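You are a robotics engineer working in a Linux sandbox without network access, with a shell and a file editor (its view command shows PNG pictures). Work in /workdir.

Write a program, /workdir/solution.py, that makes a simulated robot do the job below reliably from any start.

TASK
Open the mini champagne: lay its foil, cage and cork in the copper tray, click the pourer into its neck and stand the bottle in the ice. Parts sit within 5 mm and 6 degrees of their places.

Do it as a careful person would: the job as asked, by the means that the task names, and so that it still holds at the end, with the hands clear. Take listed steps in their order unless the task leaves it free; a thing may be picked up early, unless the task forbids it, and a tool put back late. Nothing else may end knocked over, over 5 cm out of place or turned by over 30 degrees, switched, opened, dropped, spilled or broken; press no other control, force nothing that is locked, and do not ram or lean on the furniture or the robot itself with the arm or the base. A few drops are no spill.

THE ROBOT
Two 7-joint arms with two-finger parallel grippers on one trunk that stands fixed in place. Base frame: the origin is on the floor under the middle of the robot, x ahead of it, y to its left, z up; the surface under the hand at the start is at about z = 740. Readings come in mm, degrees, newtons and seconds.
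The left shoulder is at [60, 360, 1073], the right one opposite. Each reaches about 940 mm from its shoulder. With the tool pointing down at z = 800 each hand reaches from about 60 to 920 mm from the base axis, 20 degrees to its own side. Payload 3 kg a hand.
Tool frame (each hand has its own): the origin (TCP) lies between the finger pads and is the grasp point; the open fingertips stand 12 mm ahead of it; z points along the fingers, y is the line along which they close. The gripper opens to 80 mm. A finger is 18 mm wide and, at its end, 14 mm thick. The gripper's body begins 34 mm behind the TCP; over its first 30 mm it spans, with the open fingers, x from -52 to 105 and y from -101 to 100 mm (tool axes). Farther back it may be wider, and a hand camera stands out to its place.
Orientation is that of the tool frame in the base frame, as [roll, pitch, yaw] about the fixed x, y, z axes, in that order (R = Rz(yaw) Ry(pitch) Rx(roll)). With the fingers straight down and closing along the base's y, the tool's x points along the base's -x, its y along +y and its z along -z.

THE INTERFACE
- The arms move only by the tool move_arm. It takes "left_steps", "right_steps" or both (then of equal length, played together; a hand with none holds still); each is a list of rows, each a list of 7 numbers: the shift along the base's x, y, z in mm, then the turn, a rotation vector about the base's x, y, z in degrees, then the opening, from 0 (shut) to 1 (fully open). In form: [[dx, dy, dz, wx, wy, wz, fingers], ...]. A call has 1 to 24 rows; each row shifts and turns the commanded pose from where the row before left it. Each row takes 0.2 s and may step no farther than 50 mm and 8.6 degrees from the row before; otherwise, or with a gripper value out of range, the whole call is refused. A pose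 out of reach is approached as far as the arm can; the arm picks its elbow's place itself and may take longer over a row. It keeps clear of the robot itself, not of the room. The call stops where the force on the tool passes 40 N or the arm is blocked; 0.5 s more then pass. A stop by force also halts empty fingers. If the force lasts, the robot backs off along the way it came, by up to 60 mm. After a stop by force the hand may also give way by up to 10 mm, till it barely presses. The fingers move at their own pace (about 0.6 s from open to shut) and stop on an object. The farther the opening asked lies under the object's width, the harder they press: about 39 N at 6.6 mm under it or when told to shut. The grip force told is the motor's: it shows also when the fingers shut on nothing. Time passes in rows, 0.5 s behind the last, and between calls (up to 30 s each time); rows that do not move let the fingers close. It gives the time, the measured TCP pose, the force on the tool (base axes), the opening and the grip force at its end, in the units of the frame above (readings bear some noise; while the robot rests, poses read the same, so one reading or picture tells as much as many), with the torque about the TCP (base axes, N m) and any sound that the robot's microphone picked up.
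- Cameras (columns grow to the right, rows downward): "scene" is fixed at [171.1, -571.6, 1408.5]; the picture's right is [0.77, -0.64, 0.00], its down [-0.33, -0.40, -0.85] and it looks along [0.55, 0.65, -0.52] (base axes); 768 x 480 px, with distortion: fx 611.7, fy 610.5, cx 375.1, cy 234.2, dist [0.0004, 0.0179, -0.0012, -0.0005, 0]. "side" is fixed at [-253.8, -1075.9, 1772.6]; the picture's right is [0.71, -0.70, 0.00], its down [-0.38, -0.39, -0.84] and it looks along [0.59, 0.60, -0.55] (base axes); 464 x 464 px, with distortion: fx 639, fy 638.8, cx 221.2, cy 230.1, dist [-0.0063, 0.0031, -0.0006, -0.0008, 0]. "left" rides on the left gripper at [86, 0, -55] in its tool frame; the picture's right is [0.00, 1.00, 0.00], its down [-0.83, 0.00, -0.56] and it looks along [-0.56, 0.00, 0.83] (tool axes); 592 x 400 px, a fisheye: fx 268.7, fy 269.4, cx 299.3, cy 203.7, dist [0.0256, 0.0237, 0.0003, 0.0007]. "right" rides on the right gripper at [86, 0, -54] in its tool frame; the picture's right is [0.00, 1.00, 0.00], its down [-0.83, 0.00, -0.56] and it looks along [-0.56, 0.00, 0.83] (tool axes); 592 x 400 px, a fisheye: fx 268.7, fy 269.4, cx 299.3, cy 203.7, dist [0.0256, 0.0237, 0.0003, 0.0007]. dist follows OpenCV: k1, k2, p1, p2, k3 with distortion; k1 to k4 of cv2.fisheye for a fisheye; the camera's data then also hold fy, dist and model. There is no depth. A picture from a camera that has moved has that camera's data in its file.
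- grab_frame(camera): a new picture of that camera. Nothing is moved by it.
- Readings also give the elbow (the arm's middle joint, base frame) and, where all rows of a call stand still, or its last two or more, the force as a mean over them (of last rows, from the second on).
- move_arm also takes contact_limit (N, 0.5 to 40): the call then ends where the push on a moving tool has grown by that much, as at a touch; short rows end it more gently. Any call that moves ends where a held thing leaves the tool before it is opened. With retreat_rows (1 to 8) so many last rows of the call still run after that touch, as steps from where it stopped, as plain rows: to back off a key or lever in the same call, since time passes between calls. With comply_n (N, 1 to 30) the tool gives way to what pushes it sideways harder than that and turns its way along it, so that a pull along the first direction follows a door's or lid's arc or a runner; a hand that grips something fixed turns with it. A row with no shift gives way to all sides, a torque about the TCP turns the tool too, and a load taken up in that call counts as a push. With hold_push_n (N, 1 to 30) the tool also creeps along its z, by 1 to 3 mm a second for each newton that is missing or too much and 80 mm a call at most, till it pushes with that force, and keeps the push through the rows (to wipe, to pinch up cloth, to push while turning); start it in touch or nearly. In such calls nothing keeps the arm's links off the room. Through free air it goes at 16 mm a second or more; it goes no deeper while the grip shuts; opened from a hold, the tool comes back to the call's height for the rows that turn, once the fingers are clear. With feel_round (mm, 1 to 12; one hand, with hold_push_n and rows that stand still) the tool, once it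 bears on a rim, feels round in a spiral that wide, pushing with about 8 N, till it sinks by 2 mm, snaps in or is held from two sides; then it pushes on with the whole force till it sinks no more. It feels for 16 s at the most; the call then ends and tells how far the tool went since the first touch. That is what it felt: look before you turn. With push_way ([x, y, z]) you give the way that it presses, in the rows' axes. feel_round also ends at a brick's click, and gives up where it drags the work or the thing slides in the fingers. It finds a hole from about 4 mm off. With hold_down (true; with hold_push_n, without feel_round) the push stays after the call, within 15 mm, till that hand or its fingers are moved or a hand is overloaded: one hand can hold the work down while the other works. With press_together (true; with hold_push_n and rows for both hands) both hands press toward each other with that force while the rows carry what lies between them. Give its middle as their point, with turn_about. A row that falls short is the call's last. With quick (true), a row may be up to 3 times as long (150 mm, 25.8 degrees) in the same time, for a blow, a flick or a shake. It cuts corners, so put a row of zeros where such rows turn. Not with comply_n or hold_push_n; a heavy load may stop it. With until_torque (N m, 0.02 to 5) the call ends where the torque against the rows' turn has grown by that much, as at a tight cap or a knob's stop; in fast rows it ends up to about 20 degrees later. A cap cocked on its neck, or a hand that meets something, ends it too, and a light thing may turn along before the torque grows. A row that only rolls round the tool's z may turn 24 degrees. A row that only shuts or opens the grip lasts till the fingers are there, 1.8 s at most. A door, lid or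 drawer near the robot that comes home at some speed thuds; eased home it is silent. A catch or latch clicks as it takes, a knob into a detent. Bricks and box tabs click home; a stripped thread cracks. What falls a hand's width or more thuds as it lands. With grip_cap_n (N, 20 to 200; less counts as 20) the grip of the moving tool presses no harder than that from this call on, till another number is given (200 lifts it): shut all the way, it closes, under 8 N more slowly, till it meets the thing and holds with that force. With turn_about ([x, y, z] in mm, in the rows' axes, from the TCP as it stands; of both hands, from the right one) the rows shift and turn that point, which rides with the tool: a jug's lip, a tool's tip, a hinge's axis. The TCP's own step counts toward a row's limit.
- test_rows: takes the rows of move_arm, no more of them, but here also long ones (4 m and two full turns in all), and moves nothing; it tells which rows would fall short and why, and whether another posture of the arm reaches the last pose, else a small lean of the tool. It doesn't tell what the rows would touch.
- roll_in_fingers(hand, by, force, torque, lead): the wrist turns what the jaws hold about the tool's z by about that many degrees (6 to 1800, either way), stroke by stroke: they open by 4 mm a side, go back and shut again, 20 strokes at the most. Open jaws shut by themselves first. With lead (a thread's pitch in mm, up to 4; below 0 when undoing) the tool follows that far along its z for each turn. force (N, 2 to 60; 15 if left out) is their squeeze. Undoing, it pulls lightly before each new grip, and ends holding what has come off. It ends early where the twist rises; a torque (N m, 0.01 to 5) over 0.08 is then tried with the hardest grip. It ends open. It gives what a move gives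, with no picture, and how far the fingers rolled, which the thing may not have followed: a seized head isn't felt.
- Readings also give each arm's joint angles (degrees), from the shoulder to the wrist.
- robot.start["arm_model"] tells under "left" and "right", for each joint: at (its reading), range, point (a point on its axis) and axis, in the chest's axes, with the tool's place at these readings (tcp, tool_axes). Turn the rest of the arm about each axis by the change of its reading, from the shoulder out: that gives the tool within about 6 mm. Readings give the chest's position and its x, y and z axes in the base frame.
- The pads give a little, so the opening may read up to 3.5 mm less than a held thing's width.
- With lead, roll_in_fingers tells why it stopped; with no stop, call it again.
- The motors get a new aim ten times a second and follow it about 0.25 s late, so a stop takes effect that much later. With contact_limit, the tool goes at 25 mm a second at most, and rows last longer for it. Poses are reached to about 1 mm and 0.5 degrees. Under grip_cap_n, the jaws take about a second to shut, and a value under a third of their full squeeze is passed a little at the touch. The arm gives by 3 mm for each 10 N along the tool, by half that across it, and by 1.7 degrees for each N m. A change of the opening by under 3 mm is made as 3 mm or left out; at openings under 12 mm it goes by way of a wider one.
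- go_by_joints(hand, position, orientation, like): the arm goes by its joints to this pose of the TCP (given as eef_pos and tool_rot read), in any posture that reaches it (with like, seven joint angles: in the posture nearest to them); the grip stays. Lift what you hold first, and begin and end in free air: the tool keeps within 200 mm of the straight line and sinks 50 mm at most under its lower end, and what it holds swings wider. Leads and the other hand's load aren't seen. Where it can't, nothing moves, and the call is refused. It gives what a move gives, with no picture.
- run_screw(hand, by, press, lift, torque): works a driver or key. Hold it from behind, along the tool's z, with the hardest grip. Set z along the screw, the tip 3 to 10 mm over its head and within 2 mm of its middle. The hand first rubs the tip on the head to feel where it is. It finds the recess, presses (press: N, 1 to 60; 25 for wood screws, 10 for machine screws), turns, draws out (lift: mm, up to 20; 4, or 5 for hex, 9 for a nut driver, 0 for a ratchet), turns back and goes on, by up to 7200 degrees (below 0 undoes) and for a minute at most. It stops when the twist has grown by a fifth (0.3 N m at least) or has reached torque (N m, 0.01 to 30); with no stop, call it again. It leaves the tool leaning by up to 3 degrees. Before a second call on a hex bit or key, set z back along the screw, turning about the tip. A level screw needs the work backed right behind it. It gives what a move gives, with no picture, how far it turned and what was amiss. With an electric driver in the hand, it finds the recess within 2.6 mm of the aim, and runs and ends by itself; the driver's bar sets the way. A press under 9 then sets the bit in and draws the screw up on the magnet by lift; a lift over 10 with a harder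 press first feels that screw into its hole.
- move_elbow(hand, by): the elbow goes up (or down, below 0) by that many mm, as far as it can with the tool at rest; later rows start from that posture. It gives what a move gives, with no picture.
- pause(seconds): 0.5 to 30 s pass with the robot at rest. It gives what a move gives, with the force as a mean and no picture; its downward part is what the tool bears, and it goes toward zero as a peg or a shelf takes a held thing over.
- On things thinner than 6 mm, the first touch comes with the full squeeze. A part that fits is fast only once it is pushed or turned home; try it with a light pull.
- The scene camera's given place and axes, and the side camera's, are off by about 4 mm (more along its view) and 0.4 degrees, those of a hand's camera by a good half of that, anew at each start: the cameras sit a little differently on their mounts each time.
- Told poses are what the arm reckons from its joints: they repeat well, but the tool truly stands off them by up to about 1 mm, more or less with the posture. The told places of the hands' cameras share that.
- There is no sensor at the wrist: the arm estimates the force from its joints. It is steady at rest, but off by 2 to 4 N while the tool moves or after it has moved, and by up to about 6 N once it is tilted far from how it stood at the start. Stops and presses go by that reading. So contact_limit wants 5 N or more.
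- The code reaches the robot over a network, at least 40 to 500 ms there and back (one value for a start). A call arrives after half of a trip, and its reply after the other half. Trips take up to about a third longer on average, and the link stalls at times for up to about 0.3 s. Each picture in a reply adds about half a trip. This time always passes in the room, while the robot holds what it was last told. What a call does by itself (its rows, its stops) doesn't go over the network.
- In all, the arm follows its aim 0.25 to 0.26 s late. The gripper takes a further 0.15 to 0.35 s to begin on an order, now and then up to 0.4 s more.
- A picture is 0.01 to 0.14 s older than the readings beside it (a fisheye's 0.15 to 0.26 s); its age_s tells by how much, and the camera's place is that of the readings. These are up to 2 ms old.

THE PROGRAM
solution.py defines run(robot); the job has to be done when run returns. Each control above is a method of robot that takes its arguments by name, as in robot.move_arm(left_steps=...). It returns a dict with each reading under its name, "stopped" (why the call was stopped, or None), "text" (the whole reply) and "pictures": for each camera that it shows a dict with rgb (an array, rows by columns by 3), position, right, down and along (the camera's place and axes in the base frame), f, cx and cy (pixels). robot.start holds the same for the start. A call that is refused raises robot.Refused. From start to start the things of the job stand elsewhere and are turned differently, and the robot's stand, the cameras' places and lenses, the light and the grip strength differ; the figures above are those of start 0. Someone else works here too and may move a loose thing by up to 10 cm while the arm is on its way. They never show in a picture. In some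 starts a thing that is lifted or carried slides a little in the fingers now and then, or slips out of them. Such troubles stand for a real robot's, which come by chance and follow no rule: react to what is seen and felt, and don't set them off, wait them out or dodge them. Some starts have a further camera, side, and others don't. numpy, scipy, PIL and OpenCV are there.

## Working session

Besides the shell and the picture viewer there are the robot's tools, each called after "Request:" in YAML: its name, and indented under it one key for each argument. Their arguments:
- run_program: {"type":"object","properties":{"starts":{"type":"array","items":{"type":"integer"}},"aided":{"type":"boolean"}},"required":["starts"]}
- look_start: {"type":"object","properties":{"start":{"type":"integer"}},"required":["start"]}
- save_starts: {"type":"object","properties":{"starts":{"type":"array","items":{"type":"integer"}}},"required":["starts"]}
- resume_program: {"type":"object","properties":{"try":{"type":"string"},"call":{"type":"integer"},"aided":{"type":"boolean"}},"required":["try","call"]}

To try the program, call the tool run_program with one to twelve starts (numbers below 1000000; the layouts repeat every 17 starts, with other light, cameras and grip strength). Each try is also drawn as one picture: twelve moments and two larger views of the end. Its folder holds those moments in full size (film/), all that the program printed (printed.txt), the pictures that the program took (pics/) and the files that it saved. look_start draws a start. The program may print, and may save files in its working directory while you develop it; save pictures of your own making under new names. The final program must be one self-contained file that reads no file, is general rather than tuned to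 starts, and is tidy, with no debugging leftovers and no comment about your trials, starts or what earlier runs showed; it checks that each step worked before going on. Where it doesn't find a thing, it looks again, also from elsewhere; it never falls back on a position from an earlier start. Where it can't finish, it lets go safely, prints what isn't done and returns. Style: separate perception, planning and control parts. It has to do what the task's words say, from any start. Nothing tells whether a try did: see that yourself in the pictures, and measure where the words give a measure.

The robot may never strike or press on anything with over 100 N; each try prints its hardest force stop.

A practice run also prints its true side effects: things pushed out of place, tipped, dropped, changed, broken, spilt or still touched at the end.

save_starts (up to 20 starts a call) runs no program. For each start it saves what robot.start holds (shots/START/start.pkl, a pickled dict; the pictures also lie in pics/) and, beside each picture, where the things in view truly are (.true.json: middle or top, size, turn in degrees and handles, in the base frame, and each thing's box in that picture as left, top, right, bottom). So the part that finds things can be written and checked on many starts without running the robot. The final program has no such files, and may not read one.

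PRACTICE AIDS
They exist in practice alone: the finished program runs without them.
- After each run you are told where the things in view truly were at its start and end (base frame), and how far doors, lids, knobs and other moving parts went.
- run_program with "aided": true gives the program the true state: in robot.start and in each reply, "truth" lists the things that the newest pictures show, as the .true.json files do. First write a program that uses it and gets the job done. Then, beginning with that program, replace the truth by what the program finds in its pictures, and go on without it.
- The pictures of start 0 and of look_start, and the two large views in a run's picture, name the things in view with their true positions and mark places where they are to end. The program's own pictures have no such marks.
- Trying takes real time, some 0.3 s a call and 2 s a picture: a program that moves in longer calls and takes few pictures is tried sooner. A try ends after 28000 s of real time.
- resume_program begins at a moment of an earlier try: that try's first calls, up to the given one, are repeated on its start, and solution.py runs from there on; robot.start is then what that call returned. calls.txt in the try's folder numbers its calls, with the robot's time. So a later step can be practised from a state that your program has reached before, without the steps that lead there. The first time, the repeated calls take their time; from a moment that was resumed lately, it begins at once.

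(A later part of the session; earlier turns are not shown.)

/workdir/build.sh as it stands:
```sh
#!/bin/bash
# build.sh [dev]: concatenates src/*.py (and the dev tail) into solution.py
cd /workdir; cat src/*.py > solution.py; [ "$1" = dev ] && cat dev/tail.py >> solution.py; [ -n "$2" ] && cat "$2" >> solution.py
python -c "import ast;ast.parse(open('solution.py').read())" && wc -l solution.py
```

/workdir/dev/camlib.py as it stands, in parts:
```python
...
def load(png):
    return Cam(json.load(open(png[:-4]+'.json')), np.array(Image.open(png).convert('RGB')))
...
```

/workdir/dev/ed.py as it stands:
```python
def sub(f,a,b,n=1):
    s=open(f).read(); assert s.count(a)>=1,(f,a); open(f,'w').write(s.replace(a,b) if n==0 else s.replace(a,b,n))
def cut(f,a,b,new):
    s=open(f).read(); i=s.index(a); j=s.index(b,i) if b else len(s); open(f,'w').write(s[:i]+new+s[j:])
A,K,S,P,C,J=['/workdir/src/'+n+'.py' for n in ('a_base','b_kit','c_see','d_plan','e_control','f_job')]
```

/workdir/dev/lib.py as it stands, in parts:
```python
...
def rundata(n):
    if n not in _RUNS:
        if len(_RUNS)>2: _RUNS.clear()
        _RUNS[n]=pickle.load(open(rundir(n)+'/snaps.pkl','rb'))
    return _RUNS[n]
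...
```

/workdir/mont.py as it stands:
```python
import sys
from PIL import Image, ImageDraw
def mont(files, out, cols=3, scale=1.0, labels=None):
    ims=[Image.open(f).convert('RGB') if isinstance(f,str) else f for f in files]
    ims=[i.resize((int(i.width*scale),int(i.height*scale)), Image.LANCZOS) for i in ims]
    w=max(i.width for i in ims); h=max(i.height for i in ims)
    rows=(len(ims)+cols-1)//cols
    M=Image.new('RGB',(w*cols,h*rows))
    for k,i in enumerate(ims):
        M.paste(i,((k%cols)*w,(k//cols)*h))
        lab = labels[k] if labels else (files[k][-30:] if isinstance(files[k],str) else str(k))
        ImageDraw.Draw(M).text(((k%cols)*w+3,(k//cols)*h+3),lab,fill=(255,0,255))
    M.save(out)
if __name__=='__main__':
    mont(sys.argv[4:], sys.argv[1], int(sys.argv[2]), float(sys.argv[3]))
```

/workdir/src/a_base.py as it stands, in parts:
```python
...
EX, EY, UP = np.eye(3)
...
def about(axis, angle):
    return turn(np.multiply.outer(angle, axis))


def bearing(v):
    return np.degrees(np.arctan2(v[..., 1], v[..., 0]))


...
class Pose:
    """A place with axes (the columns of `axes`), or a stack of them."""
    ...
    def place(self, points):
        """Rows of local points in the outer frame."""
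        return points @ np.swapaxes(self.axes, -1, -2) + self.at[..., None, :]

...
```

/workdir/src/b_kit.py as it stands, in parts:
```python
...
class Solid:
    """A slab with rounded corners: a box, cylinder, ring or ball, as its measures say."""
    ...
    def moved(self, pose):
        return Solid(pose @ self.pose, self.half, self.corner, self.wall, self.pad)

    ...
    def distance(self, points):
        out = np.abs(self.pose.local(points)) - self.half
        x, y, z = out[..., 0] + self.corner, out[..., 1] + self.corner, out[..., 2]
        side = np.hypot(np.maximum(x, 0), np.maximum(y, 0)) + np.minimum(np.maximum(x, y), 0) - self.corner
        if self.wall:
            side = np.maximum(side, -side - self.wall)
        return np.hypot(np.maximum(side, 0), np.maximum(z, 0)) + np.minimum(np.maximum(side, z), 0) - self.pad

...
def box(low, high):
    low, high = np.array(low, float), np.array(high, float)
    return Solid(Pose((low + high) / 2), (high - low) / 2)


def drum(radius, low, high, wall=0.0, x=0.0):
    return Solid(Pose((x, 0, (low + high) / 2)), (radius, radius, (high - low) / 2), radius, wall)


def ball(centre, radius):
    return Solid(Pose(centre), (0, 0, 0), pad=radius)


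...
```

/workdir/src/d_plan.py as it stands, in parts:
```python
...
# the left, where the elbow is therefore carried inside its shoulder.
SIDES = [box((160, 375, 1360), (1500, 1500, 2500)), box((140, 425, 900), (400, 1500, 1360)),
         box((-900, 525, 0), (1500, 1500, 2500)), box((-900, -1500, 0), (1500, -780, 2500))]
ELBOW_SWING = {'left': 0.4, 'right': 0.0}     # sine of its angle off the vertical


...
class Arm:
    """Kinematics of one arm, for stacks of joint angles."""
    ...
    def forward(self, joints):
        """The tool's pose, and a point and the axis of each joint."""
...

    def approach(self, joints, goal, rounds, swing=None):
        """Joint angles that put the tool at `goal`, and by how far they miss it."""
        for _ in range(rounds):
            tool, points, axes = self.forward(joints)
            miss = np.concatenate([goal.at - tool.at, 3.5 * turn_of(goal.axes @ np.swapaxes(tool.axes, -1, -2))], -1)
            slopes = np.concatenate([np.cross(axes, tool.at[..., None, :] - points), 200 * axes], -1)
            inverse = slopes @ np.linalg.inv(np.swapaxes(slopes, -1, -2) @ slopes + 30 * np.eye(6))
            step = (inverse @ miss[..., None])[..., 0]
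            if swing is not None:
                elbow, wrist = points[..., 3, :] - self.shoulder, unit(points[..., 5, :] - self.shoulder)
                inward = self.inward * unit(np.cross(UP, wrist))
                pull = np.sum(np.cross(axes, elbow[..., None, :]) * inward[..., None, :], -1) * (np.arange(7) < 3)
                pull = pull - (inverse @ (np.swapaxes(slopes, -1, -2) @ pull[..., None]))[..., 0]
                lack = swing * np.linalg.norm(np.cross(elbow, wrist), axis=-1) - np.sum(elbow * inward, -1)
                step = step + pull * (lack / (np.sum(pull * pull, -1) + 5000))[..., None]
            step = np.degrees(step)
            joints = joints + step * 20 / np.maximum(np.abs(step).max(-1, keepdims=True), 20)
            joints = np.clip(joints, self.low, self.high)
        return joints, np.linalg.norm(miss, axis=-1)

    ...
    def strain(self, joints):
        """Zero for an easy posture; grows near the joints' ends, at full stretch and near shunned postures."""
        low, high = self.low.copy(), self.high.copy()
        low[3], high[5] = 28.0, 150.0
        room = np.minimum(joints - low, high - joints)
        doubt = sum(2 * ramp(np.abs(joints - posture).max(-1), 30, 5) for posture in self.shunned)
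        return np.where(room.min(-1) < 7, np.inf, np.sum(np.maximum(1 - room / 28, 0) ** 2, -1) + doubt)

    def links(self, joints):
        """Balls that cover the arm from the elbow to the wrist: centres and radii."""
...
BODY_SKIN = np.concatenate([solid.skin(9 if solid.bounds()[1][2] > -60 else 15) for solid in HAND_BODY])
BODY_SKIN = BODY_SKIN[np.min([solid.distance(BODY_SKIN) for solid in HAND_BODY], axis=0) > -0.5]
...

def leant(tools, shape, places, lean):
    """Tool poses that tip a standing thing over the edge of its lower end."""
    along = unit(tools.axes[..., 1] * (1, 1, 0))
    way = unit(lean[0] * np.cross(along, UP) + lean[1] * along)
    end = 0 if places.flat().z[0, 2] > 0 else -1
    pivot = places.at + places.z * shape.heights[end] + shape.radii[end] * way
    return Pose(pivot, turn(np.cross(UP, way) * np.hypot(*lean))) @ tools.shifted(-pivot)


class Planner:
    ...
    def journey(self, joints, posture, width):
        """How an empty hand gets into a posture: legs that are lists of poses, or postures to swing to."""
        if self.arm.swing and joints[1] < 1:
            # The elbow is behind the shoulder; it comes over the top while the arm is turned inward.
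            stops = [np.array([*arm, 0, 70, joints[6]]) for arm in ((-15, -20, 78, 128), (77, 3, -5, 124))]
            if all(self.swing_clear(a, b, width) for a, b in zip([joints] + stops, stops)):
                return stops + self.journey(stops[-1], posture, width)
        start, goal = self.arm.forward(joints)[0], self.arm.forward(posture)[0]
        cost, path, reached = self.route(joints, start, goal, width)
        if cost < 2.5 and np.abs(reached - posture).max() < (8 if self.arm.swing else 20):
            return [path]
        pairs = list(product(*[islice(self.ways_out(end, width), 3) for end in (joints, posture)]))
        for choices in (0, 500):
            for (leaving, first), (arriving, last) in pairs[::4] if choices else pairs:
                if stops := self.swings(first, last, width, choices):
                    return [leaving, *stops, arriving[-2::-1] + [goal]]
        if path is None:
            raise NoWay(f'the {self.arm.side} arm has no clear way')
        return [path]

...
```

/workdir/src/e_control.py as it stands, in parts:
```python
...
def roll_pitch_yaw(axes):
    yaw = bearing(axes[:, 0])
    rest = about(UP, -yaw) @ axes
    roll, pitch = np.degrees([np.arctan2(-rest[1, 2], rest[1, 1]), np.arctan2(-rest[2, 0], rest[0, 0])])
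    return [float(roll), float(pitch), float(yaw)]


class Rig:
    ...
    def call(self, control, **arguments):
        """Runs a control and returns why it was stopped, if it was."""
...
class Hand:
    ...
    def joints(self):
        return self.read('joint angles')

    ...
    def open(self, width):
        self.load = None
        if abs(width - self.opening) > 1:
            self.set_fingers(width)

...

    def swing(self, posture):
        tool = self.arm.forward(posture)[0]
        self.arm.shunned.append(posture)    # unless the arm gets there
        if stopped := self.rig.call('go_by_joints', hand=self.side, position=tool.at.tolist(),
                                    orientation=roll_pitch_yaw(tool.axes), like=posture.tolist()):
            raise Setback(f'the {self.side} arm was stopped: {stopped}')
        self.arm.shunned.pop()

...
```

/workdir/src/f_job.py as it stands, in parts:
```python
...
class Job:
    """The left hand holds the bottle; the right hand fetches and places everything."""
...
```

View /workdir/view/s234.png

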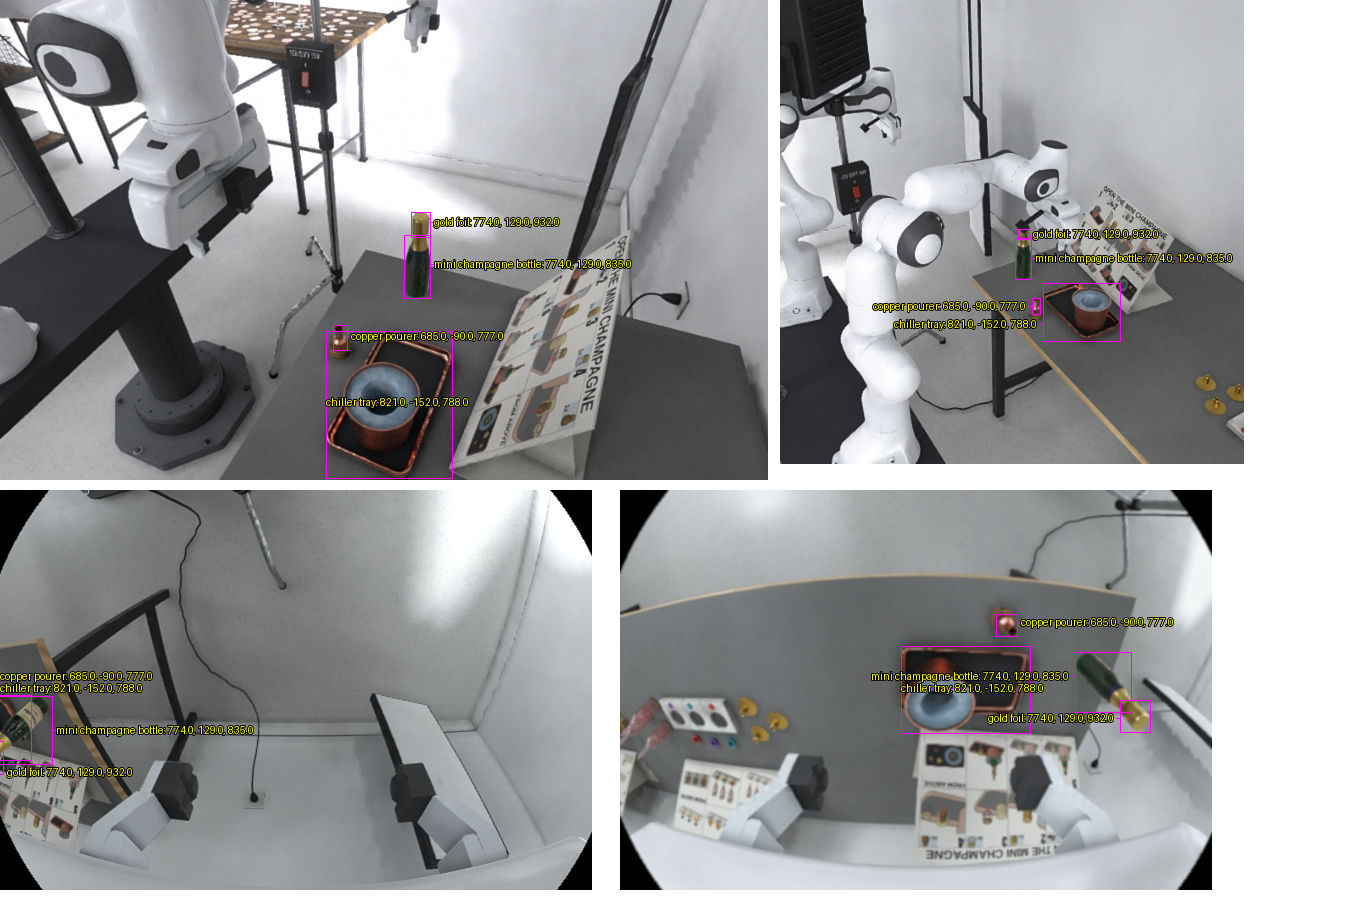

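```bash
cd /workdir && cat > dev/z3.py <<'E'
from lib import *
st=rundata((87,234))['start']; arm=Arm(st,'left'); q0=np.array(st['left_joint angles'])
print(arm.low,arm.high)
def lamp(px,py):
    c=np.array([px,py,0.]); a=np.array([-155,-83,0.]); b=np.array([140,118,0.]); yaw=bearing(b-a)
    a2=np.array([-105,-108,0.]); b2=np.array([152,83,0.])
    return [drum(16,0,1400).moved(Pose(c)), box((px-53,py-90,980),(px+33,py+8,1115)),
      Solid(Pose(c+(a+b)/2+UP*1540,about(UP,yaw)),(185,60,190)), Solid(Pose(c+(a2+b2)/2+UP*1566,about(UP,yaw)),(162,20,156))]
def show(stops,lamps):
    for a,b in pairwise(stops):
        Q=np.linspace(a,b,30); C,R=arm.links(Q); T=arm.forward(Q)[0]; out=[]
        for L in lamps:
            S=lamp(*L); g=min((s.distance(C)-R).min() for s in S); h=min(s.distance(T.place(BODY_SKIN)).min() for s in S); out.append((round(g),round(h)))
        print(b.round().astype(int),'tcp',T.at[-1].round(),'elb',C[-1,:2].mean(0).round(),'xmin',round(min(C[...,0].min()-60,T.at[:,0].min())),'ymax',round(max(C[...,1].max()+60,T.at[:,1].max())),'zmax',round(T.at[:,2].max()),out,'strain %.1f'%arm.strain(Q).max())
if __name__=='__main__':
    L=[(320,583),(320,533),(270,583),(270,533)]
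    q7=q0[6]
    show([q0,np.array([-155,*q0[1:]]),np.array([-155,55,80,40,0,135,q7]),np.array([-155,55,155,40,0,135,q7]),np.array([-100,5,155,55,0,135,q7]),np.array([-15,-5,78,124,0,70,q7])],L)
    print()
    show([q0,np.array([-155,*q0[1:]]),np.array([-155,55,80,40,0,135,q7]),np.array([-155,55,155,40,0,135,q7]),np.array([-125,35,155,40,0,135,q7]),np.array([-85,-20,155,60,0,135,q7]),np.array([-85,-10,155,124,0,70,q7])],L)
E
cd dev && OMP_NUM_THREADS=1 python z3.py; cd ..; python - <<'E'
from PIL import Image
import glob
fs=[f'shots/{n}/pics/000_side.png' for n in (35,1741,1866,1792)]+[f'shots/35/pics/000_scene.png']
ims=[Image.open(f).convert('RGB') for f in fs if glob.glob(f)]
W=Image.new('RGB',(1420,960),'white')
for i,im in enumerate(ims): W.paste(im,((i%3)*470,(i//3)*470))
W.save('view/s35.png')
E
```

```text
[-164.  -99. -164.    6. -164.  -33. -209.] [164.  99. 164. 174. 164. 179. 119.]
[-155   47   80   90  -47   83  -14] tcp [ -32. 1007. 1080.] elb [-125.  536. 1277.] xmin -224 ymax 1073 zmax 1080 [(-21, 93), (2, 121), (-29, 119), (-12, 152)] strain 0.5
[-155   55   80   40    0  135  -14] tcp [-164.  869. 1286.] elb [-148.  547. 1242.] xmin -416 ymax 1078 zmax 1286 [(154, 391), (156, 430), (105, 360), (107, 401)] strain 1.0
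[-155   55  155   40    0  135  -14] tcp [ -43.  582. 1615.] elb [-121.  483. 1315.] xmin -416 ymax 994 zmax 1615 [(178, 184), (175, 201), (129, 137), (125, 157)] strain 1.5
[-100    5  155   55    0  135  -14] tcp [ 284.   67. 1488.] elb [ 103.  320. 1394.] xmin -331 ymax 725 zmax 1634 [(-14, -60), (-24, -60), (-37, -60), (-65, -60)] strain 1.5
[-15  -5  78 124   0  70 -14] tcp [ 283.  -68. 1029.] elb [  71.  280. 1389.] xmin -41 ymax 442 zmax 1488 [(43, 285), (1, 237), (34, 301), (-16, 254)] strain 0.7

[-155   47   80   90  -47   83  -14] tcp [ -32. 1007. 1080.] elb [-125.  536. 1277.] xmin -224 ymax 1073 zmax 1080 [(-21, 93), (2, 121), (-29, 119), (-12, 152)] strain 0.5
[-155   55   80   40    0  135  -14] tcp [-164.  869. 1286.] elb [-148.  547. 1242.] xmin -416 ymax 1078 zmax 1286 [(154, 391), (156, 430), (105, 360), (107, 401)] strain 1.0
[-155   55  155   40    0  135  -14] tcp [ -43.  582. 1615.] elb [-121.  483. 1315.] xmin -416 ymax 994 zmax 1615 [(178, 184), (175, 201), (129, 137), (125, 157)] strain 1.5
[-125   35  155   40    0  135  -14] tcp [ 194.  443. 1647.] elb [  20.  479. 1375.] xmin -331 ymax 730 zmax 1647 [(17, -60), (20, -57), (-28, -60), (-22, -60)] strain 1.5
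[-85 -20 155  60   0 135 -14] tcp [ 190. -120. 1283.] elb [  79.  180. 1344.] xmin -87 ymax 635 zmax 1647 [(-6, -60), (-26, -60), (-40, -56), (-68, -60)] strain 1.0
[-85 -10 155 124   0  70 -14] tcp [226. -77. 945.] elb [  84.  229. 1371.] xmin -35 ymax 376 zmax 1283 [(126, 497), (96, 447), (94, 496), (57, 446)] strain 0.7
```

View /workdir/view/s35.png

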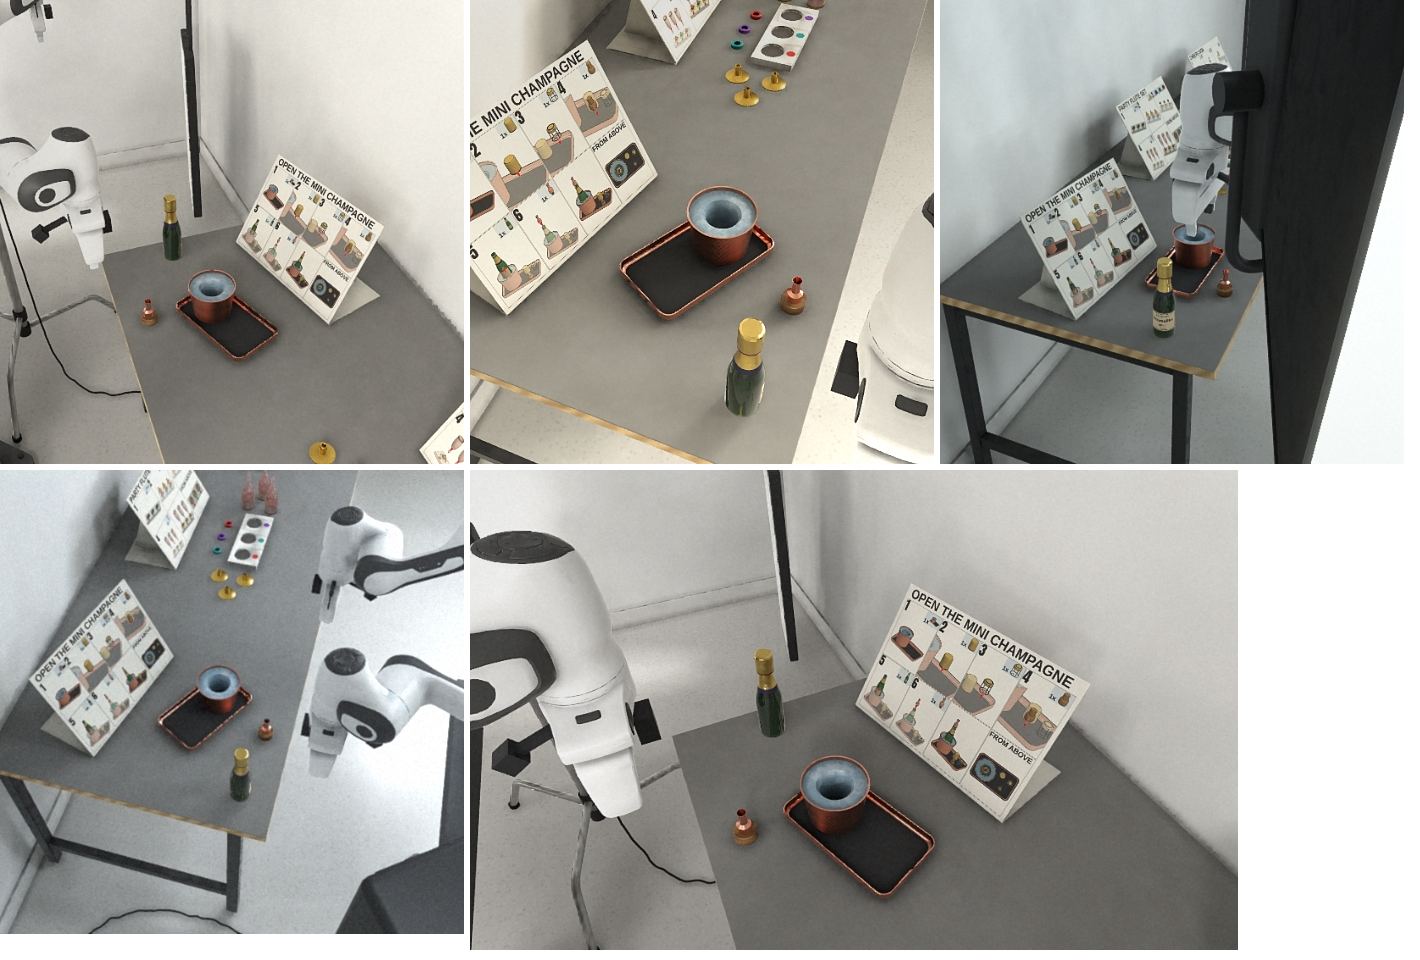

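```bash
cd /workdir && cat > dev/z4.py <<'E'
from z3 import *
d=json.load(open('/workdir/runs/088_start234/pics/000_scene.json')); print({k:d[k] for k in ('position','f','cx','cy')})
for u,v in ((62,232),(20,60),(0,0)):
    r=np.array(d['along'])+np.array(d['right'])*(u-d['cx'])/d['f']+np.array(d['down'])*(v-d['cy'])/d['f']; e=np.array(d['position'])
    print((u,v),'on plate',e+r*(740-e[2])/r[2],'at y=0',e+r*(0-e[1])/r[1])
quad=box((70,430,800),(1500,1500,2500)); post=drum(45,740,1800).moved(Pose((-60,0,0))); right=[ball((60,-360,z),130) for z in (1073,1250,1400)]
SK=BODY_SKIN[::12]
END=np.array([77,3,-5,124,0,70,-14.])
def cost(S,verbose=False):
    S=np.c_[S,np.full(len(S),-14.)]
    stops=[np.array([-150,*q0[1:]]),*S,END]
    Q=np.concatenate([np.linspace(a,b,14) for a,b in pairwise(stops)]); C,R=arm.links(Q); T=arm.forward(Q)[0]; H=T.place(SK)
    g=np.minimum((quad.distance(C)-R).min(1),quad.distance(H).min(1))
    s=np.min([np.minimum((o.distance(C)-R).min(1),o.distance(H).min(1)) for o in (post,*right)]+[arm.column.distance(H).min(1)],axis=0)
    lim=np.minimum(S-arm.low,arm.high-S)[:,:6]
    c=np.sum(np.maximum(50-g,0)**2)/300+np.sum(np.maximum(50-s,0)**2)/300+np.sum(np.maximum(-300-C[...,0].min(1),0)**2)/30000+np.sum(np.maximum(12-lim,0)**2)+np.sum(np.maximum(S[:,5]-160,0)**2)+np.sum(np.maximum(30-S[:,3],0)**2)
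    c+=sum(np.linalg.norm(b-a) for a,b in pairwise(stops))/100+np.sum(np.maximum(950-T.at[:,2],0)**2)/300
    if verbose: print('gap',g.reshape(-1,14).min(1).round(),'self',s.reshape(-1,14).min(1).round())
    return c
rng=np.random.default_rng(int(sys.argv[1]))
S=np.array([[-150,55,80,40,0,155],[-150,55,150,35,0,155],[-110,-25,150,50,0,155],[-85,-10,150,124,0,70.]]) if sys.argv[1]=='0' else np.array([[-150,0,20,60,0,155],[0,-45,-110,35,0,155],[0,-45,70,35,0,155],[-15,-20,78,128,0,70.]])
c=cost(S); t=time.time()
while time.time()-t<100:
    N=S+rng.normal(0,rng.choice([2,5,15]),S.shape)*(rng.random(S.shape)<.2); N[:,4]=0
    k=cost(N)
    if k<c: S,c=N,k
print(c); S=np.round(S/5)*5; print(S); cost(S,True)
show([q0,np.array([-150,*q0[1:]]),*np.c_[S,np.full(len(S),-14.)],END],[(320,583),(320,533),(270,583),(270,533)])
E
cd dev && export OMP_NUM_THREADS=1 OPENBLAS_NUM_THREADS=1; (python z4.py 0 > /tmp/z40.txt 2>&1 &) ; python z4.py 1 > /tmp/z41.txt 2>&1; sleep 3; cat /tmp/z40.txt; tail -n +6 /tmp/z41.txt
```

```text
[-164.  -99. -164.    6. -164.  -33. -209.] [164.  99. 164. 174. 164. 179. 119.]
{'position': [972.1, -607.9, 1518.3], 'f': 469.0, 'cx': 375.1, 'cy': 234.2}
(62, 232) on plate [-161.11  -15.71  740.  ] at y=0 [-191.18    0.    719.35]
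(20, 60) on plate [-1498.52   894.62   740.  ] at y=0 [ -27.48    0.   1203.41]
(0, 0) on plate [-2745.5   1706.33   740.  ] at y=0 [  -4.44    0.   1313.86]
240.53988559729802
[[-150.   25.   20.   30.    0.  160.]
 [-150.   80.  155.   30.    0.  160.]
 [-105.  -80.  155.   30.    0.  160.]
 [-150.  -50.  150.   45.    0.  145.]]
gap [-45.  39. -93.  65.  -4.] self [305. 305.  28.  28.  65.]
[-150   47   80   90  -47   83  -14] tcp [  24. 1012. 1080.] elb [-108.  551. 1277.] xmin -207 ymax 1073 zmax 1080 [(-21, 93), (2, 121), (-29, 119), (-12, 152)] strain 0.2
[-150   25   20   30    0  160  -14] tcp [-256.  643. 1399.] elb [-102.  487. 1326.] xmin -442 ymax 1092 zmax 1399 [(124, 339), (120, 363), (75, 295), (79, 322)] strain inf
[-150   80  155   30    0  160  -14] tcp [-253.  665. 1381.] elb [-181.  540. 1201.] xmin -545 ymax 966 zmax 1399 [(127, 315), (120, 348), (77, 277), (79, 313)] strain inf
[-105  -80  155   30    0  160  -14] tcp [294. -98. 928.] elb [ 178.   56. 1054.] xmin -545 ymax 859 zmax 1597 [(12, -51), (-19, -60), (-26, -60), (-58, -60)] strain inf
[-150  -50  150   45    0  145  -14] tcp [ 597.  250. 1117.] elb [ 330.  252. 1221.] xmin 64 ymax 365 zmax 1117 [(154, 336), (114, 315), (167, 380), (130, 361)] strain inf
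[ 77   3  -5 124   0  70 -14] tcp [208. -95. 995.] elb [  89.  266. 1384.] xmin -82 ymax 438 zmax 1329 [(67, 336), (29, 315), (46, 380), (-1, 360)] strain inf
173.65961981694392
[[-150.   20.  -75.   30.    0.  -20.]
 [ -40.  -85.  -40.  130.    0.   20.]
 [  60.  -45.   75.   30.    0.  100.]
 [ -95.  -20.  100.  110.    0.   90.]]
gap [-45.  -4.  34.  34.   1.] self [211.  51.  83. -48.  67.]
[-150   47   80   90  -47   83  -14] tcp [  24. 1012. 1080.] elb [-108.  551. 1277.] xmin -207 ymax 1073 zmax 1080 [(-21, 93), (2, 121), (-29, 119), (-12, 152)] strain 0.2
[-150   20  -75   30    0  -20  -14] tcp [-315.  407. 1914.] elb [ -91.  355. 1362.] xmin -707 ymax 1087 zmax 1914 [(135, 344), (108, 326), (89, 298), (68, 280)] strain inf
[-40 -85 -40 130   0  20 -14] tcp [-158.  688. 1538.] elb [-211.  202. 1163.] xmin -490 ymax 688 zmax 1935 [(95, 229), (68, 244), (57, 181), (27, 197)] strain inf
[ 60 -45  75  30   0 100 -14] tcp [-472.  474. 1591.] elb [-113.  501. 1311.] xmin -523 ymax 755 zmax 1793 [(121, 130), (120, 114), (82, 82), (80, 65)] strain inf
[-95 -20 100 110   0  90 -14] tcp [ 542.  310. 1080.] elb [ 152.  246. 1365.] xmin -542 ymax 755 zmax 1591 [(91, 219), (43, 183), (82, 251), (37, 220)] strain inf
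[ 77   3  -5 124   0  70 -14] tcp [208. -95. 995.] elb [  89.  266. 1384.] xmin -43 ymax 427 zmax 1123 [(59, 219), (20, 183), (41, 251), (-7, 220)] strain 0.0
```

```bash
cd /workdir && cat > dev/z5.py <<'E'
from z3 import *
L=[(320,583),(320,533),(270,583),(270,533)]; q7=q0[6]
post=drum(40,740,1800).moved(Pose((-160,-10,0)))
def go(rows):
    stops=[q0,np.array([-150,*q0[1:]])]+[np.array([*r,q7],float) for r in rows]; show(stops,L)
    Q=np.concatenate([np.linspace(a,b,20) for a,b in pairwise(stops)]); C,R=arm.links(Q); T=arm.forward(Q)[0]
    print('post',(post.distance(C)-R).min().round(),post.distance(T.place(BODY_SKIN)).min().round()); print()
go([(-150,55,80,36,0,0),(-150,55,150,36,0,0),(-150,20,150,36,0,-15),(-90,-25,150,36,0,0),(-90,-15,150,124,0,70),(77,3,-5,124,0,70)])
go([(-150,50,80,36,0,0),(-150,30,20,36,0,0),(-140,-10,20,36,0,0),(-70,-30,100,36,0,0),(-15,-20,78,128,0,70),(77,3,-5,124,0,70)])
go([(-150,50,80,36,0,0),(-150,45,150,20,0,0),(-150,0,150,10,0,-10),(-80,-25,150,20,0,0),(-15,-20,78,128,0,70),(77,3,-5,124,0,70)])
go([(-150,45,60,40,0,0),(-150,0,0,40,0,0),(-10,-5,-140,40,0,0),(-10,-45,-90,36,0,0),(-10,-45,78,36,0,0),(-15,-20,78,128,0,70),(77,3,-5,124,0,70)])
E
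cd dev && python z5.py | tail -n +2
```

```text
[-150   47   80   90  -47   83  -14] tcp [  24. 1012. 1080.] elb [-108.  551. 1277.] xmin -207 ymax 1073 zmax 1080 [(-21, 93), (2, 121), (-29, 119), (-12, 152)] strain 0.2
[-150   55   80   36    0    0  -14] tcp [-456.  990. 1544.] elb [-131.  564. 1242.] xmin -456 ymax 1150 zmax 1544 [(138, 364), (143, 403), (89, 338), (96, 376)] strain 0.8
[-150   55  150   36    0    0  -14] tcp [-376.  780. 1793.] elb [-108.  505. 1313.] xmin -456 ymax 990 zmax 1793 [(163, 433), (163, 459), (114, 390), (113, 415)] strain 1.0
[-150   20  150   36    0  -15  -14] tcp [  16.  520. 1988.] elb [  45.  416. 1394.] xmin -398 ymax 780 zmax 1988 [(23, 105), (4, 94), (-4, 70), (-23, 58)] strain 1.1
[-90 -25 150  36   0   0 -14] tcp [ 206. -247. 1777.] elb [ 101.  162. 1329.] xmin -75 ymax 544 zmax 1997 [(0, 66), (-22, 54), (-31, 56), (-63, 52)] strain 1.1
[-90 -15 150 124   0  70 -14] tcp [301. -30. 914.] elb [ 101.  209. 1360.] xmin -9 ymax 355 zmax 1777 [(140, 458), (105, 408), (111, 458), (71, 408)] strain 0.8
[ 77   3  -5 124   0  70 -14] tcp [208. -95. 995.] elb [  89.  266. 1384.] xmin -57 ymax 425 zmax 1040 [(89, 458), (45, 408), (58, 458), (26, 408)] strain 0.2
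post 152.0 235.0

[-150   47   80   90  -47   83  -14] tcp [  24. 1012. 1080.] elb [-108.  551. 1277.] xmin -207 ymax 1073 zmax 1080 [(-21, 93), (2, 121), (-29, 119), (-12, 152)] strain 0.2
[-150   50   80   36    0    0  -14] tcp [-418.  968. 1609.] elb [-117.  556. 1265.] xmin -418 ymax 1143 zmax 1609 [(138, 364), (143, 403), (89, 338), (96, 376)] strain 0.8
[-150   30   20   36    0    0  -14] tcp [-483.  789. 1710.] elb [-121.  497. 1308.] xmin -483 ymax 968 zmax 1710 [(141, 459), (133, 476), (93, 412), (91, 430)] strain 0.8
[-140  -10   20   36    0    0  -14] tcp [  36.  510. 2001.] elb [  62.  396. 1397.] xmin -483 ymax 805 zmax 2001 [(-10, 104), (-34, 87), (-51, 80), (-65, 71)] strain 0.8
[-70 -30 100  36   0   0 -14] tcp [ 162. -200. 1822.] elb [  78.  172. 1339.] xmin -48 ymax 587 zmax 2002 [(-54, 69), (-79, 59), (-67, 65), (-83, 62)] strain 0.5
[-15 -20  78 128   0  70 -14] tcp [ 288.  -40. 1031.] elb [  -8.  258. 1376.] xmin -116 ymax 398 zmax 1822 [(163, 456), (130, 406), (133, 456), (93, 406)] strain 0.5
[ 77   3  -5 124   0  70 -14] tcp [208. -95. 995.] elb [  89.  266. 1384.] xmin -116 ymax 439 zmax 1067 [(81, 456), (40, 406), (56, 456), (14, 406)] strain 0.0
post 130.0 173.0

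[-150   47   80   90  -47   83  -14] tcp [  24. 1012. 1080.] elb [-108.  551. 1277.] xmin -207 ymax 1073 zmax 1080 [(-21, 93), (2, 121), (-29, 119), (-12, 152)] strain 0.2
[-150   50   80   36    0    0  -14] tcp [-418.  968. 1609.] elb [-117.  556. 1265.] xmin -418 ymax 1143 zmax 1609 [(138, 364), (143, 403), (89, 338), (96, 376)] strain 0.8
[-150   45  150   20    0    0  -14] tcp [-412.  705. 1806.] elb [ -69.  482. 1347.] xmin -418 ymax 968 zmax 1806 [(129, 423), (131, 439), (80, 375), (81, 392)] strain inf
[-150    0  150   10    0  -10  -14] tcp [  40.  360. 1988.] elb [ 142.  360. 1389.] xmin -412 ymax 705 zmax 1989 [(-2, 141), (-30, 115), (-35, 105), (-71, 81)] strain inf
[-80 -25 150  20   0   0 -14] tcp [  36. -134. 1870.] elb [  66.  158. 1329.] xmin -82 ymax 478 zmax 1991 [(-4, 126), (-34, 95), (-31, 98), (-71, 69)] strain inf
[-15 -20  78 128   0  70 -14] tcp [ 288.  -40. 1031.] elb [  -8.  258. 1376.] xmin -116 ymax 398 zmax 1870 [(163, 436), (130, 389), (133, 421), (93, 373)] strain inf
[ 77   3  -5 124   0  70 -14] tcp [208. -95. 995.] elb [  89.  266. 1384.] xmin -116 ymax 439 zmax 1067 [(81, 456), (40, 406), (56, 456), (14, 406)] strain 0.0
post 53.0 66.0

[-150   47   80   90  -47   83  -14] tcp [  24. 1012. 1080.] elb [-108.  551. 1277.] xmin -207 ymax 1073 zmax 1080 [(-21, 93), (2, 121), (-29, 119), (-12, 152)] strain 0.2
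[-150   45   60   40    0    0  -14] tcp [-436.  978. 1577.] elb [-123.  548. 1267.] xmin -436 ymax 1146 zmax 1577 [(138, 364), (143, 403), (89, 338), (96, 376)] strain 0.6
[-150    0    0   40    0    0  -14] tcp [-227.  526. 1951.] elb [ -11.  401. 1389.] xmin -436 ymax 978 zmax 1951 [(83, 227), (57, 218), (41, 182), (13, 173)] strain 0.6
[ -10   -5 -140   40    0    0  -14] tcp [-302.  513. 1926.] elb [ -38.  397. 1382.] xmin -302 ymax 614 zmax 1957 [(82, 224), (56, 214), (41, 180), (12, 169)] strain 0.6
[-10 -45 -90  36   0   0 -14] tcp [-613.  538. 1705.] elb [-174.  403. 1296.] xmin -613 ymax 621 zmax 1926 [(108, 284), (84, 275), (66, 237), (38, 227)] strain 0.5
[-10 -45  78  36   0   0 -14] tcp [-471.  -23. 1748.] elb [-134.  244. 1308.] xmin -613 ymax 584 zmax 1911 [(226, 436), (200, 422), (184, 391), (156, 376)] strain 0.5
[-15 -20  78 128   0  70 -14] tcp [ 288.  -40. 1031.] elb [  -8.  258. 1376.] xmin -471 ymax 398 zmax 1753 [(163, 456), (130, 406), (133, 456), (93, 406)] strain 0.5
[ 77   3  -5 124   0  70 -14] tcp [208. -95. 995.] elb [  89.  266. 1384.] xmin -116 ymax 439 zmax 1067 [(81, 456), (40, 406), (56, 456), (14, 406)] strain 0.0
post -53.0 -5.0
```

```bash
cd /workdir/dev && sed -i '/^go(/d' z5.py && cat >> z5.py <<'E'
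go([(-150,10,0,40,0,0),(20,-35,-140,36,0,0),(20,-35,40,36,0,0),(-15,-20,78,128,0,70)])
go([(-150,15,0,40,0,0),(-140,0,-25,40,0,0),(10,-10,-150,40,0,0),(15,-38,-100,36,0,0),(15,-38,45,36,0,0),(-15,-20,78,128,0,70)])
go([(-150,0,-10,40,0,0),(15,-10,-150,40,0,0),(15,-38,45,36,0,0),(-15,-20,78,128,0,70)])
go([(-150,0,-10,40,0,0),(0,0,-150,40,0,0),(20,-40,-110,36,0,0),(20,-35,45,36,0,0),(-15,-20,78,128,0,70)])
E
python z5.py | tail -n +2
```

```text
[-150   47   80   90  -47   83  -14] tcp [  24. 1012. 1080.] elb [-108.  551. 1277.] xmin -207 ymax 1073 zmax 1080 [(-21, 93), (2, 121), (-29, 119), (-12, 152)] strain 0.2
[-150   10    0   40    0    0  -14] tcp [-355.  600. 1880.] elb [ -58.  428. 1370.] xmin -460 ymax 1082 zmax 1880 [(106, 313), (87, 316), (57, 264), (46, 267)] strain 0.6
[  20  -35 -140   36    0    0  -14] tcp [-530.  775. 1677.] elb [-141.  490. 1295.] xmin -536 ymax 788 zmax 1974 [(71, 204), (45, 193), (30, 160), (2, 149)] strain 0.6
[ 20 -35  40  36   0   0 -14] tcp [-314.  297. 1934.] elb [ -80.  355. 1368.] xmin -530 ymax 822 zmax 1973 [(114, 249), (98, 256), (69, 211), (50, 219)] strain 0.5
[-15 -20  78 128   0  70 -14] tcp [ 288.  -40. 1031.] elb [  -8.  258. 1376.] xmin -328 ymax 470 zmax 1940 [(163, 376), (130, 359), (122, 334), (93, 314)] strain 0.5
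post -37.0 -36.0

[-150   47   80   90  -47   83  -14] tcp [  24. 1012. 1080.] elb [-108.  551. 1277.] xmin -207 ymax 1073 zmax 1080 [(-21, 93), (2, 121), (-29, 119), (-12, 152)] strain 0.2
[-150   15    0   40    0    0  -14] tcp [-414.  634. 1835.] elb [ -80.  441. 1357.] xmin -492 ymax 1083 zmax 1835 [(119, 363), (98, 369), (69, 313), (57, 320)] strain 0.6
[-140    0  -25   40    0    0  -14] tcp [-260.  446. 1951.] elb [ -20.  382. 1389.] xmin -414 ymax 695 zmax 1951 [(96, 264), (68, 249), (58, 222), (28, 204)] strain 0.6
[  10  -10 -150   40    0    0  -14] tcp [-340.  599. 1888.] elb [ -56.  423. 1372.] xmin -340 ymax 664 zmax 1958 [(96, 255), (68, 238), (58, 214), (27, 194)] strain 0.6
[  15  -38 -100   36    0    0  -14] tcp [-436.  791. 1746.] elb [-118.  492. 1313.] xmin -436 ymax 791 zmax 1888 [(105, 307), (88, 308), (63, 258), (39, 259)] strain 0.6
[ 15 -38  45  36   0   0 -14] tcp [-368.  261. 1905.] elb [ -99.  342. 1358.] xmin -436 ymax 791 zmax 1957 [(138, 291), (122, 294), (93, 248), (74, 253)] strain 0.5
[-15 -20  78 128   0  70 -14] tcp [ 288.  -40. 1031.] elb [  -8.  258. 1376.] xmin -370 ymax 460 zmax 1914 [(163, 428), (130, 405), (133, 385), (93, 364)] strain 0.5
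post -62.0 -36.0

[-150   47   80   90  -47   83  -14] tcp [  24. 1012. 1080.] elb [-108.  551. 1277.] xmin -207 ymax 1073 zmax 1080 [(-21, 93), (2, 121), (-29, 119), (-12, 152)] strain 0.2
[-150    0  -10   40    0    0  -14] tcp [-252.  474. 1951.] elb [ -17.  388. 1389.] xmin -448 ymax 1080 zmax 1951 [(93, 252), (68, 239), (46, 209), (28, 194)] strain 0.6
[  15  -10 -150   40    0    0  -14] tcp [-318.  633. 1888.] elb [ -50.  432. 1372.] xmin -320 ymax 687 zmax 1961 [(93, 239), (65, 224), (51, 197), (23, 180)] strain 0.6
[ 15 -38  45  36   0   0 -14] tcp [-368.  261. 1905.] elb [ -99.  342. 1358.] xmin -370 ymax 747 zmax 1993 [(48, 153), (39, 164), (3, 120), (-6, 133)] strain 0.6
[-15 -20  78 128   0  70 -14] tcp [ 288.  -40. 1031.] elb [  -8.  258. 1376.] xmin -370 ymax 460 zmax 1914 [(163, 428), (130, 405), (133, 385), (93, 364)] strain 0.5
post -62.0 -36.0

[-150   47   80   90  -47   83  -14] tcp [  24. 1012. 1080.] elb [-108.  551. 1277.] xmin -207 ymax 1073 zmax 1080 [(-21, 93), (2, 121), (-29, 119), (-12, 152)] strain 0.2
[-150    0  -10   40    0    0  -14] tcp [-252.  474. 1951.] elb [ -17.  388. 1389.] xmin -448 ymax 1080 zmax 1951 [(93, 252), (68, 239), (46, 209), (28, 194)] strain 0.6
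[   0    0 -150   40    0    0  -14] tcp [-227.  526. 1951.] elb [ -11.  401. 1389.] xmin -252 ymax 614 zmax 1951 [(83, 227), (57, 218), (41, 182), (13, 173)] strain 0.6
[  20  -40 -110   36    0    0  -14] tcp [-458.  841. 1694.] elb [-125.  510. 1297.] xmin -458 ymax 841 zmax 1951 [(83, 227), (57, 218), (41, 182), (13, 173)] strain 0.6
[ 20 -35  45  36   0   0 -14] tcp [-334.  284. 1924.] elb [ -85.  351. 1365.] xmin -458 ymax 841 zmax 1966 [(121, 269), (105, 274), (76, 228), (57, 235)] strain 0.5
[-15 -20  78 128   0  70 -14] tcp [ 288.  -40. 1031.] elb [  -8.  258. 1376.] xmin -346 ymax 470 zmax 1928 [(163, 392), (130, 373), (130, 349), (93, 328)] strain 0.5
post -57.0 -40.0
```

```bash
cd /workdir/dev && sed -i '/^go(/d' z5.py && cat >> z5.py <<'E'
go([(-150,0,-10,40,0,0),(0,0,-150,40,0,0),(15,-40,-110,36,0,0),(10,-40,10,36,0,0),(-15,-20,60,100,0,50)])
go([(-150,0,-10,40,0,0),(0,0,-150,40,0,0),(10,-40,-110,36,0,0),(0,-40,15,40,0,10),(-15,-20,78,128,0,70)])
go([(-150,0,-10,40,0,0),(0,0,-150,40,0,0),(10,-40,-110,36,0,0),(0,-40,0,36,0,0),(-10,-35,35,90,0,50),(-15,-20,78,128,0,70)])
E
python z5.py | tail -n +2 | grep -v "^\[-150\|^\[   0    0"
```

```text
[  15  -40 -110   36    0    0  -14] tcp [-498.  794. 1694.] elb [-137.  493. 1297.] xmin -498 ymax 794 zmax 1951 [(83, 227), (57, 218), (41, 182), (13, 173)] strain 0.6
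[ 10 -40  10  36   0   0 -14] tcp [-298.  372. 1943.] elb [ -81.  371. 1367.] xmin -498 ymax 794 zmax 1946 [(149, 322), (134, 323), (104, 277), (86, 279)] strain 0.5
[-15 -20  60 100   0  50 -14] tcp [ 439. -125. 1368.] elb [  12.  273. 1384.] xmin -338 ymax 485 zmax 1979 [(136, 280), (106, 242), (103, 257), (65, 222)] strain 0.5
post 98.0 103.0

[  10  -40 -110   36    0    0  -14] tcp [-534.  743. 1694.] elb [-148.  476. 1297.] xmin -534 ymax 745 zmax 1951 [(83, 227), (57, 218), (41, 182), (13, 173)] strain 0.6
[  0 -40  15  40   0  10 -14] tcp [-223.  265. 1963.] elb [ -82.  339. 1366.] xmin -534 ymax 748 zmax 1969 [(165, 307), (147, 301), (120, 263), (100, 258)] strain 0.5
[-15 -20  78 128   0  70 -14] tcp [ 288.  -40. 1031.] elb [  -8.  258. 1376.] xmin -321 ymax 455 zmax 1972 [(163, 299), (130, 260), (129, 276), (93, 239)] strain 0.3
post 80.0 82.0

[  10  -40 -110   36    0    0  -14] tcp [-534.  743. 1694.] elb [-148.  476. 1297.] xmin -534 ymax 745 zmax 1951 [(83, 227), (57, 218), (41, 182), (13, 173)] strain 0.6
[  0 -40   0  36   0   0 -14] tcp [-291.  360. 1946.] elb [ -80.  360. 1368.] xmin -534 ymax 745 zmax 1946 [(166, 349), (148, 344), (121, 303), (100, 299)] strain 0.5
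[-10 -35  35  90   0  50 -14] tcp [ 400.   32. 1629.] elb [ -56.  292. 1370.] xmin -336 ymax 478 zmax 1985 [(182, 225), (157, 183), (141, 210), (114, 172)] strain 0.5
[-15 -20  78 128   0  70 -14] tcp [ 288.  -40. 1031.] elb [  -8.  258. 1376.] xmin -143 ymax 403 zmax 1629 [(163, 310), (130, 263), (131, 329), (93, 286)] strain 0.0
post 141.0 158.0
```

```bash
cd /workdir/dev && cat > e_.py <<'E'
from ed import *
sub(P,'''SIDES = [box((160, 375, 1360), (1500, 1500, 2500)), box((140, 425, 900), (400, 1500, 1360)),
         box((-900, 525, 0), (1500, 1500, 2500)), box((-900, -1500, 0), (1500, -780, 2500))]
ELBOW_SWING = {'left': 0.4, 'right': 0.0}     # sine of its angle off the vertical
''','''LEFT_EDGE = 525.0
SIDES = [box((160, 375, 1360), (1500, 1500, 2500)), box((140, 425, 900), (400, 1500, 1360)),
         box((-900, LEFT_EDGE, 0), (1500, 1500, 2500)), box((-900, -1500, 0), (1500, -780, 2500))]
ELBOW_SWING = {'left': 0.4, 'right': 0.0}     # sine of its angle off the vertical

# Postures of the left arm, up to its last joint: it stretches upward and comes in behind its shoulder,
# and then brings its elbow over the top while it is turned inward.
ROUND_THE_BACK = ((-150, 0, -10, 40, 0, 0), (0, 0, -150, 40, 0, 0), (10, -40, -110, 36, 0, 0),
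                  (0, -40, 0, 36, 0, 0), (-10, -35, 35, 90, 0, 50), (-15, -20, 70, 120, 0, 70))
OVER_THE_TOP = (-15, -20, 78, 128, 0, 70), (77, 3, -5, 124, 0, 70)
''')
sub(P,'''def leant(tools''','''def way_in(joints):
    """Postures for a left arm that is out at the side. It first turns away from what may stand in its crook."""
    stops = ROUND_THE_BACK[2 * (joints[1] < 0):]
    stops = np.array([joints, (stops[0][0], *joints[1:]), *((*stop, joints[6]) for stop in stops)])
    return [posture for a, b in pairwise(stops) for posture in np.linspace(a, b, 2 + int(np.abs(b - a).max() / 30))[1:]]


def leant(tools''')
sub(P,'''        if self.arm.swing and joints[1] < 1:
            # The elbow is behind the shoulder; it comes over the top while the arm is turned inward.
            stops = [np.array([*arm, 0, 70, joints[6]]) for arm in ((-15, -20, 78, 128), (77, 3, -5, 124))]
''','''        if self.arm.elbow(joints)[1] > LEFT_EDGE:
            stops = way_in(joints)
            return stops + self.journey(stops[-1], posture, width)
        if self.arm.swing and joints[1] < 1:    # the elbow is behind the shoulder
            stops = [np.array([*stop, joints[6]]) for stop in OVER_THE_TOP]
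''')
sub(P,'''    def approach(self, joints, goal, rounds''','''    def elbow(self, joints):
        return self.forward(joints)[1][..., 3, :]

    def approach(self, joints, goal, rounds''')
sub(C,'''    def swing(self, posture):
        tool = self.arm.forward(posture)[0]
        self.arm.shunned.append(posture)    # unless the arm gets there
        if stopped := self.rig.call('go_by_joints', hand=self.side, position=tool.at.tolist(),
                                    orientation=roll_pitch_yaw(tool.axes), like=posture.tolist()):
            raise''','''    def go_by_joints(self, posture):
        tool = self.arm.forward(posture)[0]
        return self.rig.call('go_by_joints', hand=self.side, position=tool.at.tolist(),
                             orientation=roll_pitch_yaw(tool.axes), like=posture.tolist())

    def swing(self, posture):
        """Goes into a posture by the joints; if something is in the way, it goes back."""
        before = self.joints
        self.arm.shunned.append(posture)    # unless the arm gets there
        if stopped := self.go_by_joints(posture):
            self.go_by_joints(before)
            raise''')
E
python e_.py && cd .. && awk 'length>120{print FILENAME": "FNR}' src/*.py; cat > dev/y70.py <<'E'

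_steps = Job.steps
Job.steps = lambda self: _steps(self)[:3]
E
./build.sh dev dev/y70.py
```

```text
2623 solution.py
```

Request:
run_program:
  starts: [234,35,1741,1866,1792,74]
  aided: true

```text
start 234: the simulator could not run this start; take another

start 35: the simulator could not run this start; take another

start 1741: the simulator could not run this start; take another

start 1866: the simulator could not run this start; take another

start 1792: the simulator could not run this start; take another

start 74: the simulator could not run this start; take another
```

```bash
cd /workdir && free -m && df -h /workdir /tmp | cat && ps aux --sort=-rss | head -6 | cut -c1-170; ls runs | tail -8; du -sh runs shots; OMP_NUM_THREADS=1 python -c "
import runpy,os; os.chdir('/tmp'); g=runpy.run_path('/workdir/solution.py'); print('imports', callable(g['run']))"
```

```text
               total        used        free      shared  buff/cache   available
Mem:            3984         372        3423          13         431        3612
Swap:              0           0           0
Filesystem      Size  Used Avail Use% Mounted on
/dev/vda        252G   11G   72G  13% /
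/dev/vda        252G   11G   72G  13% /
USER       PID %CPU %MEM    VSZ   RSS TTY      STAT START   TIME COMMAND
root         1  0.3  0.3  68300 16052 ?        S<Ll  2026   5:41 /process_api --firecracker-init --addr 0.0.0.0:2024 --max-ws-buffer-size 32768 --block-local-connections 
agent    25668  0.0  0.1   7112  4212 ?        R    05:11   0:00 ps aux --sort=-rss
agent      449  0.0  0.0   6000  3608 ?        Ss    2026   0:02 bash /dev/fd/3
agent    25670  0.0  0.0   7696  3368 ?        S    05:11   0:00 cut -c1-170
087_start231
087_start232
087_start233
087_start234
087_start235
087_start236
087_start237
088_start234
7.9G	runs
437M	shots
imports True
```

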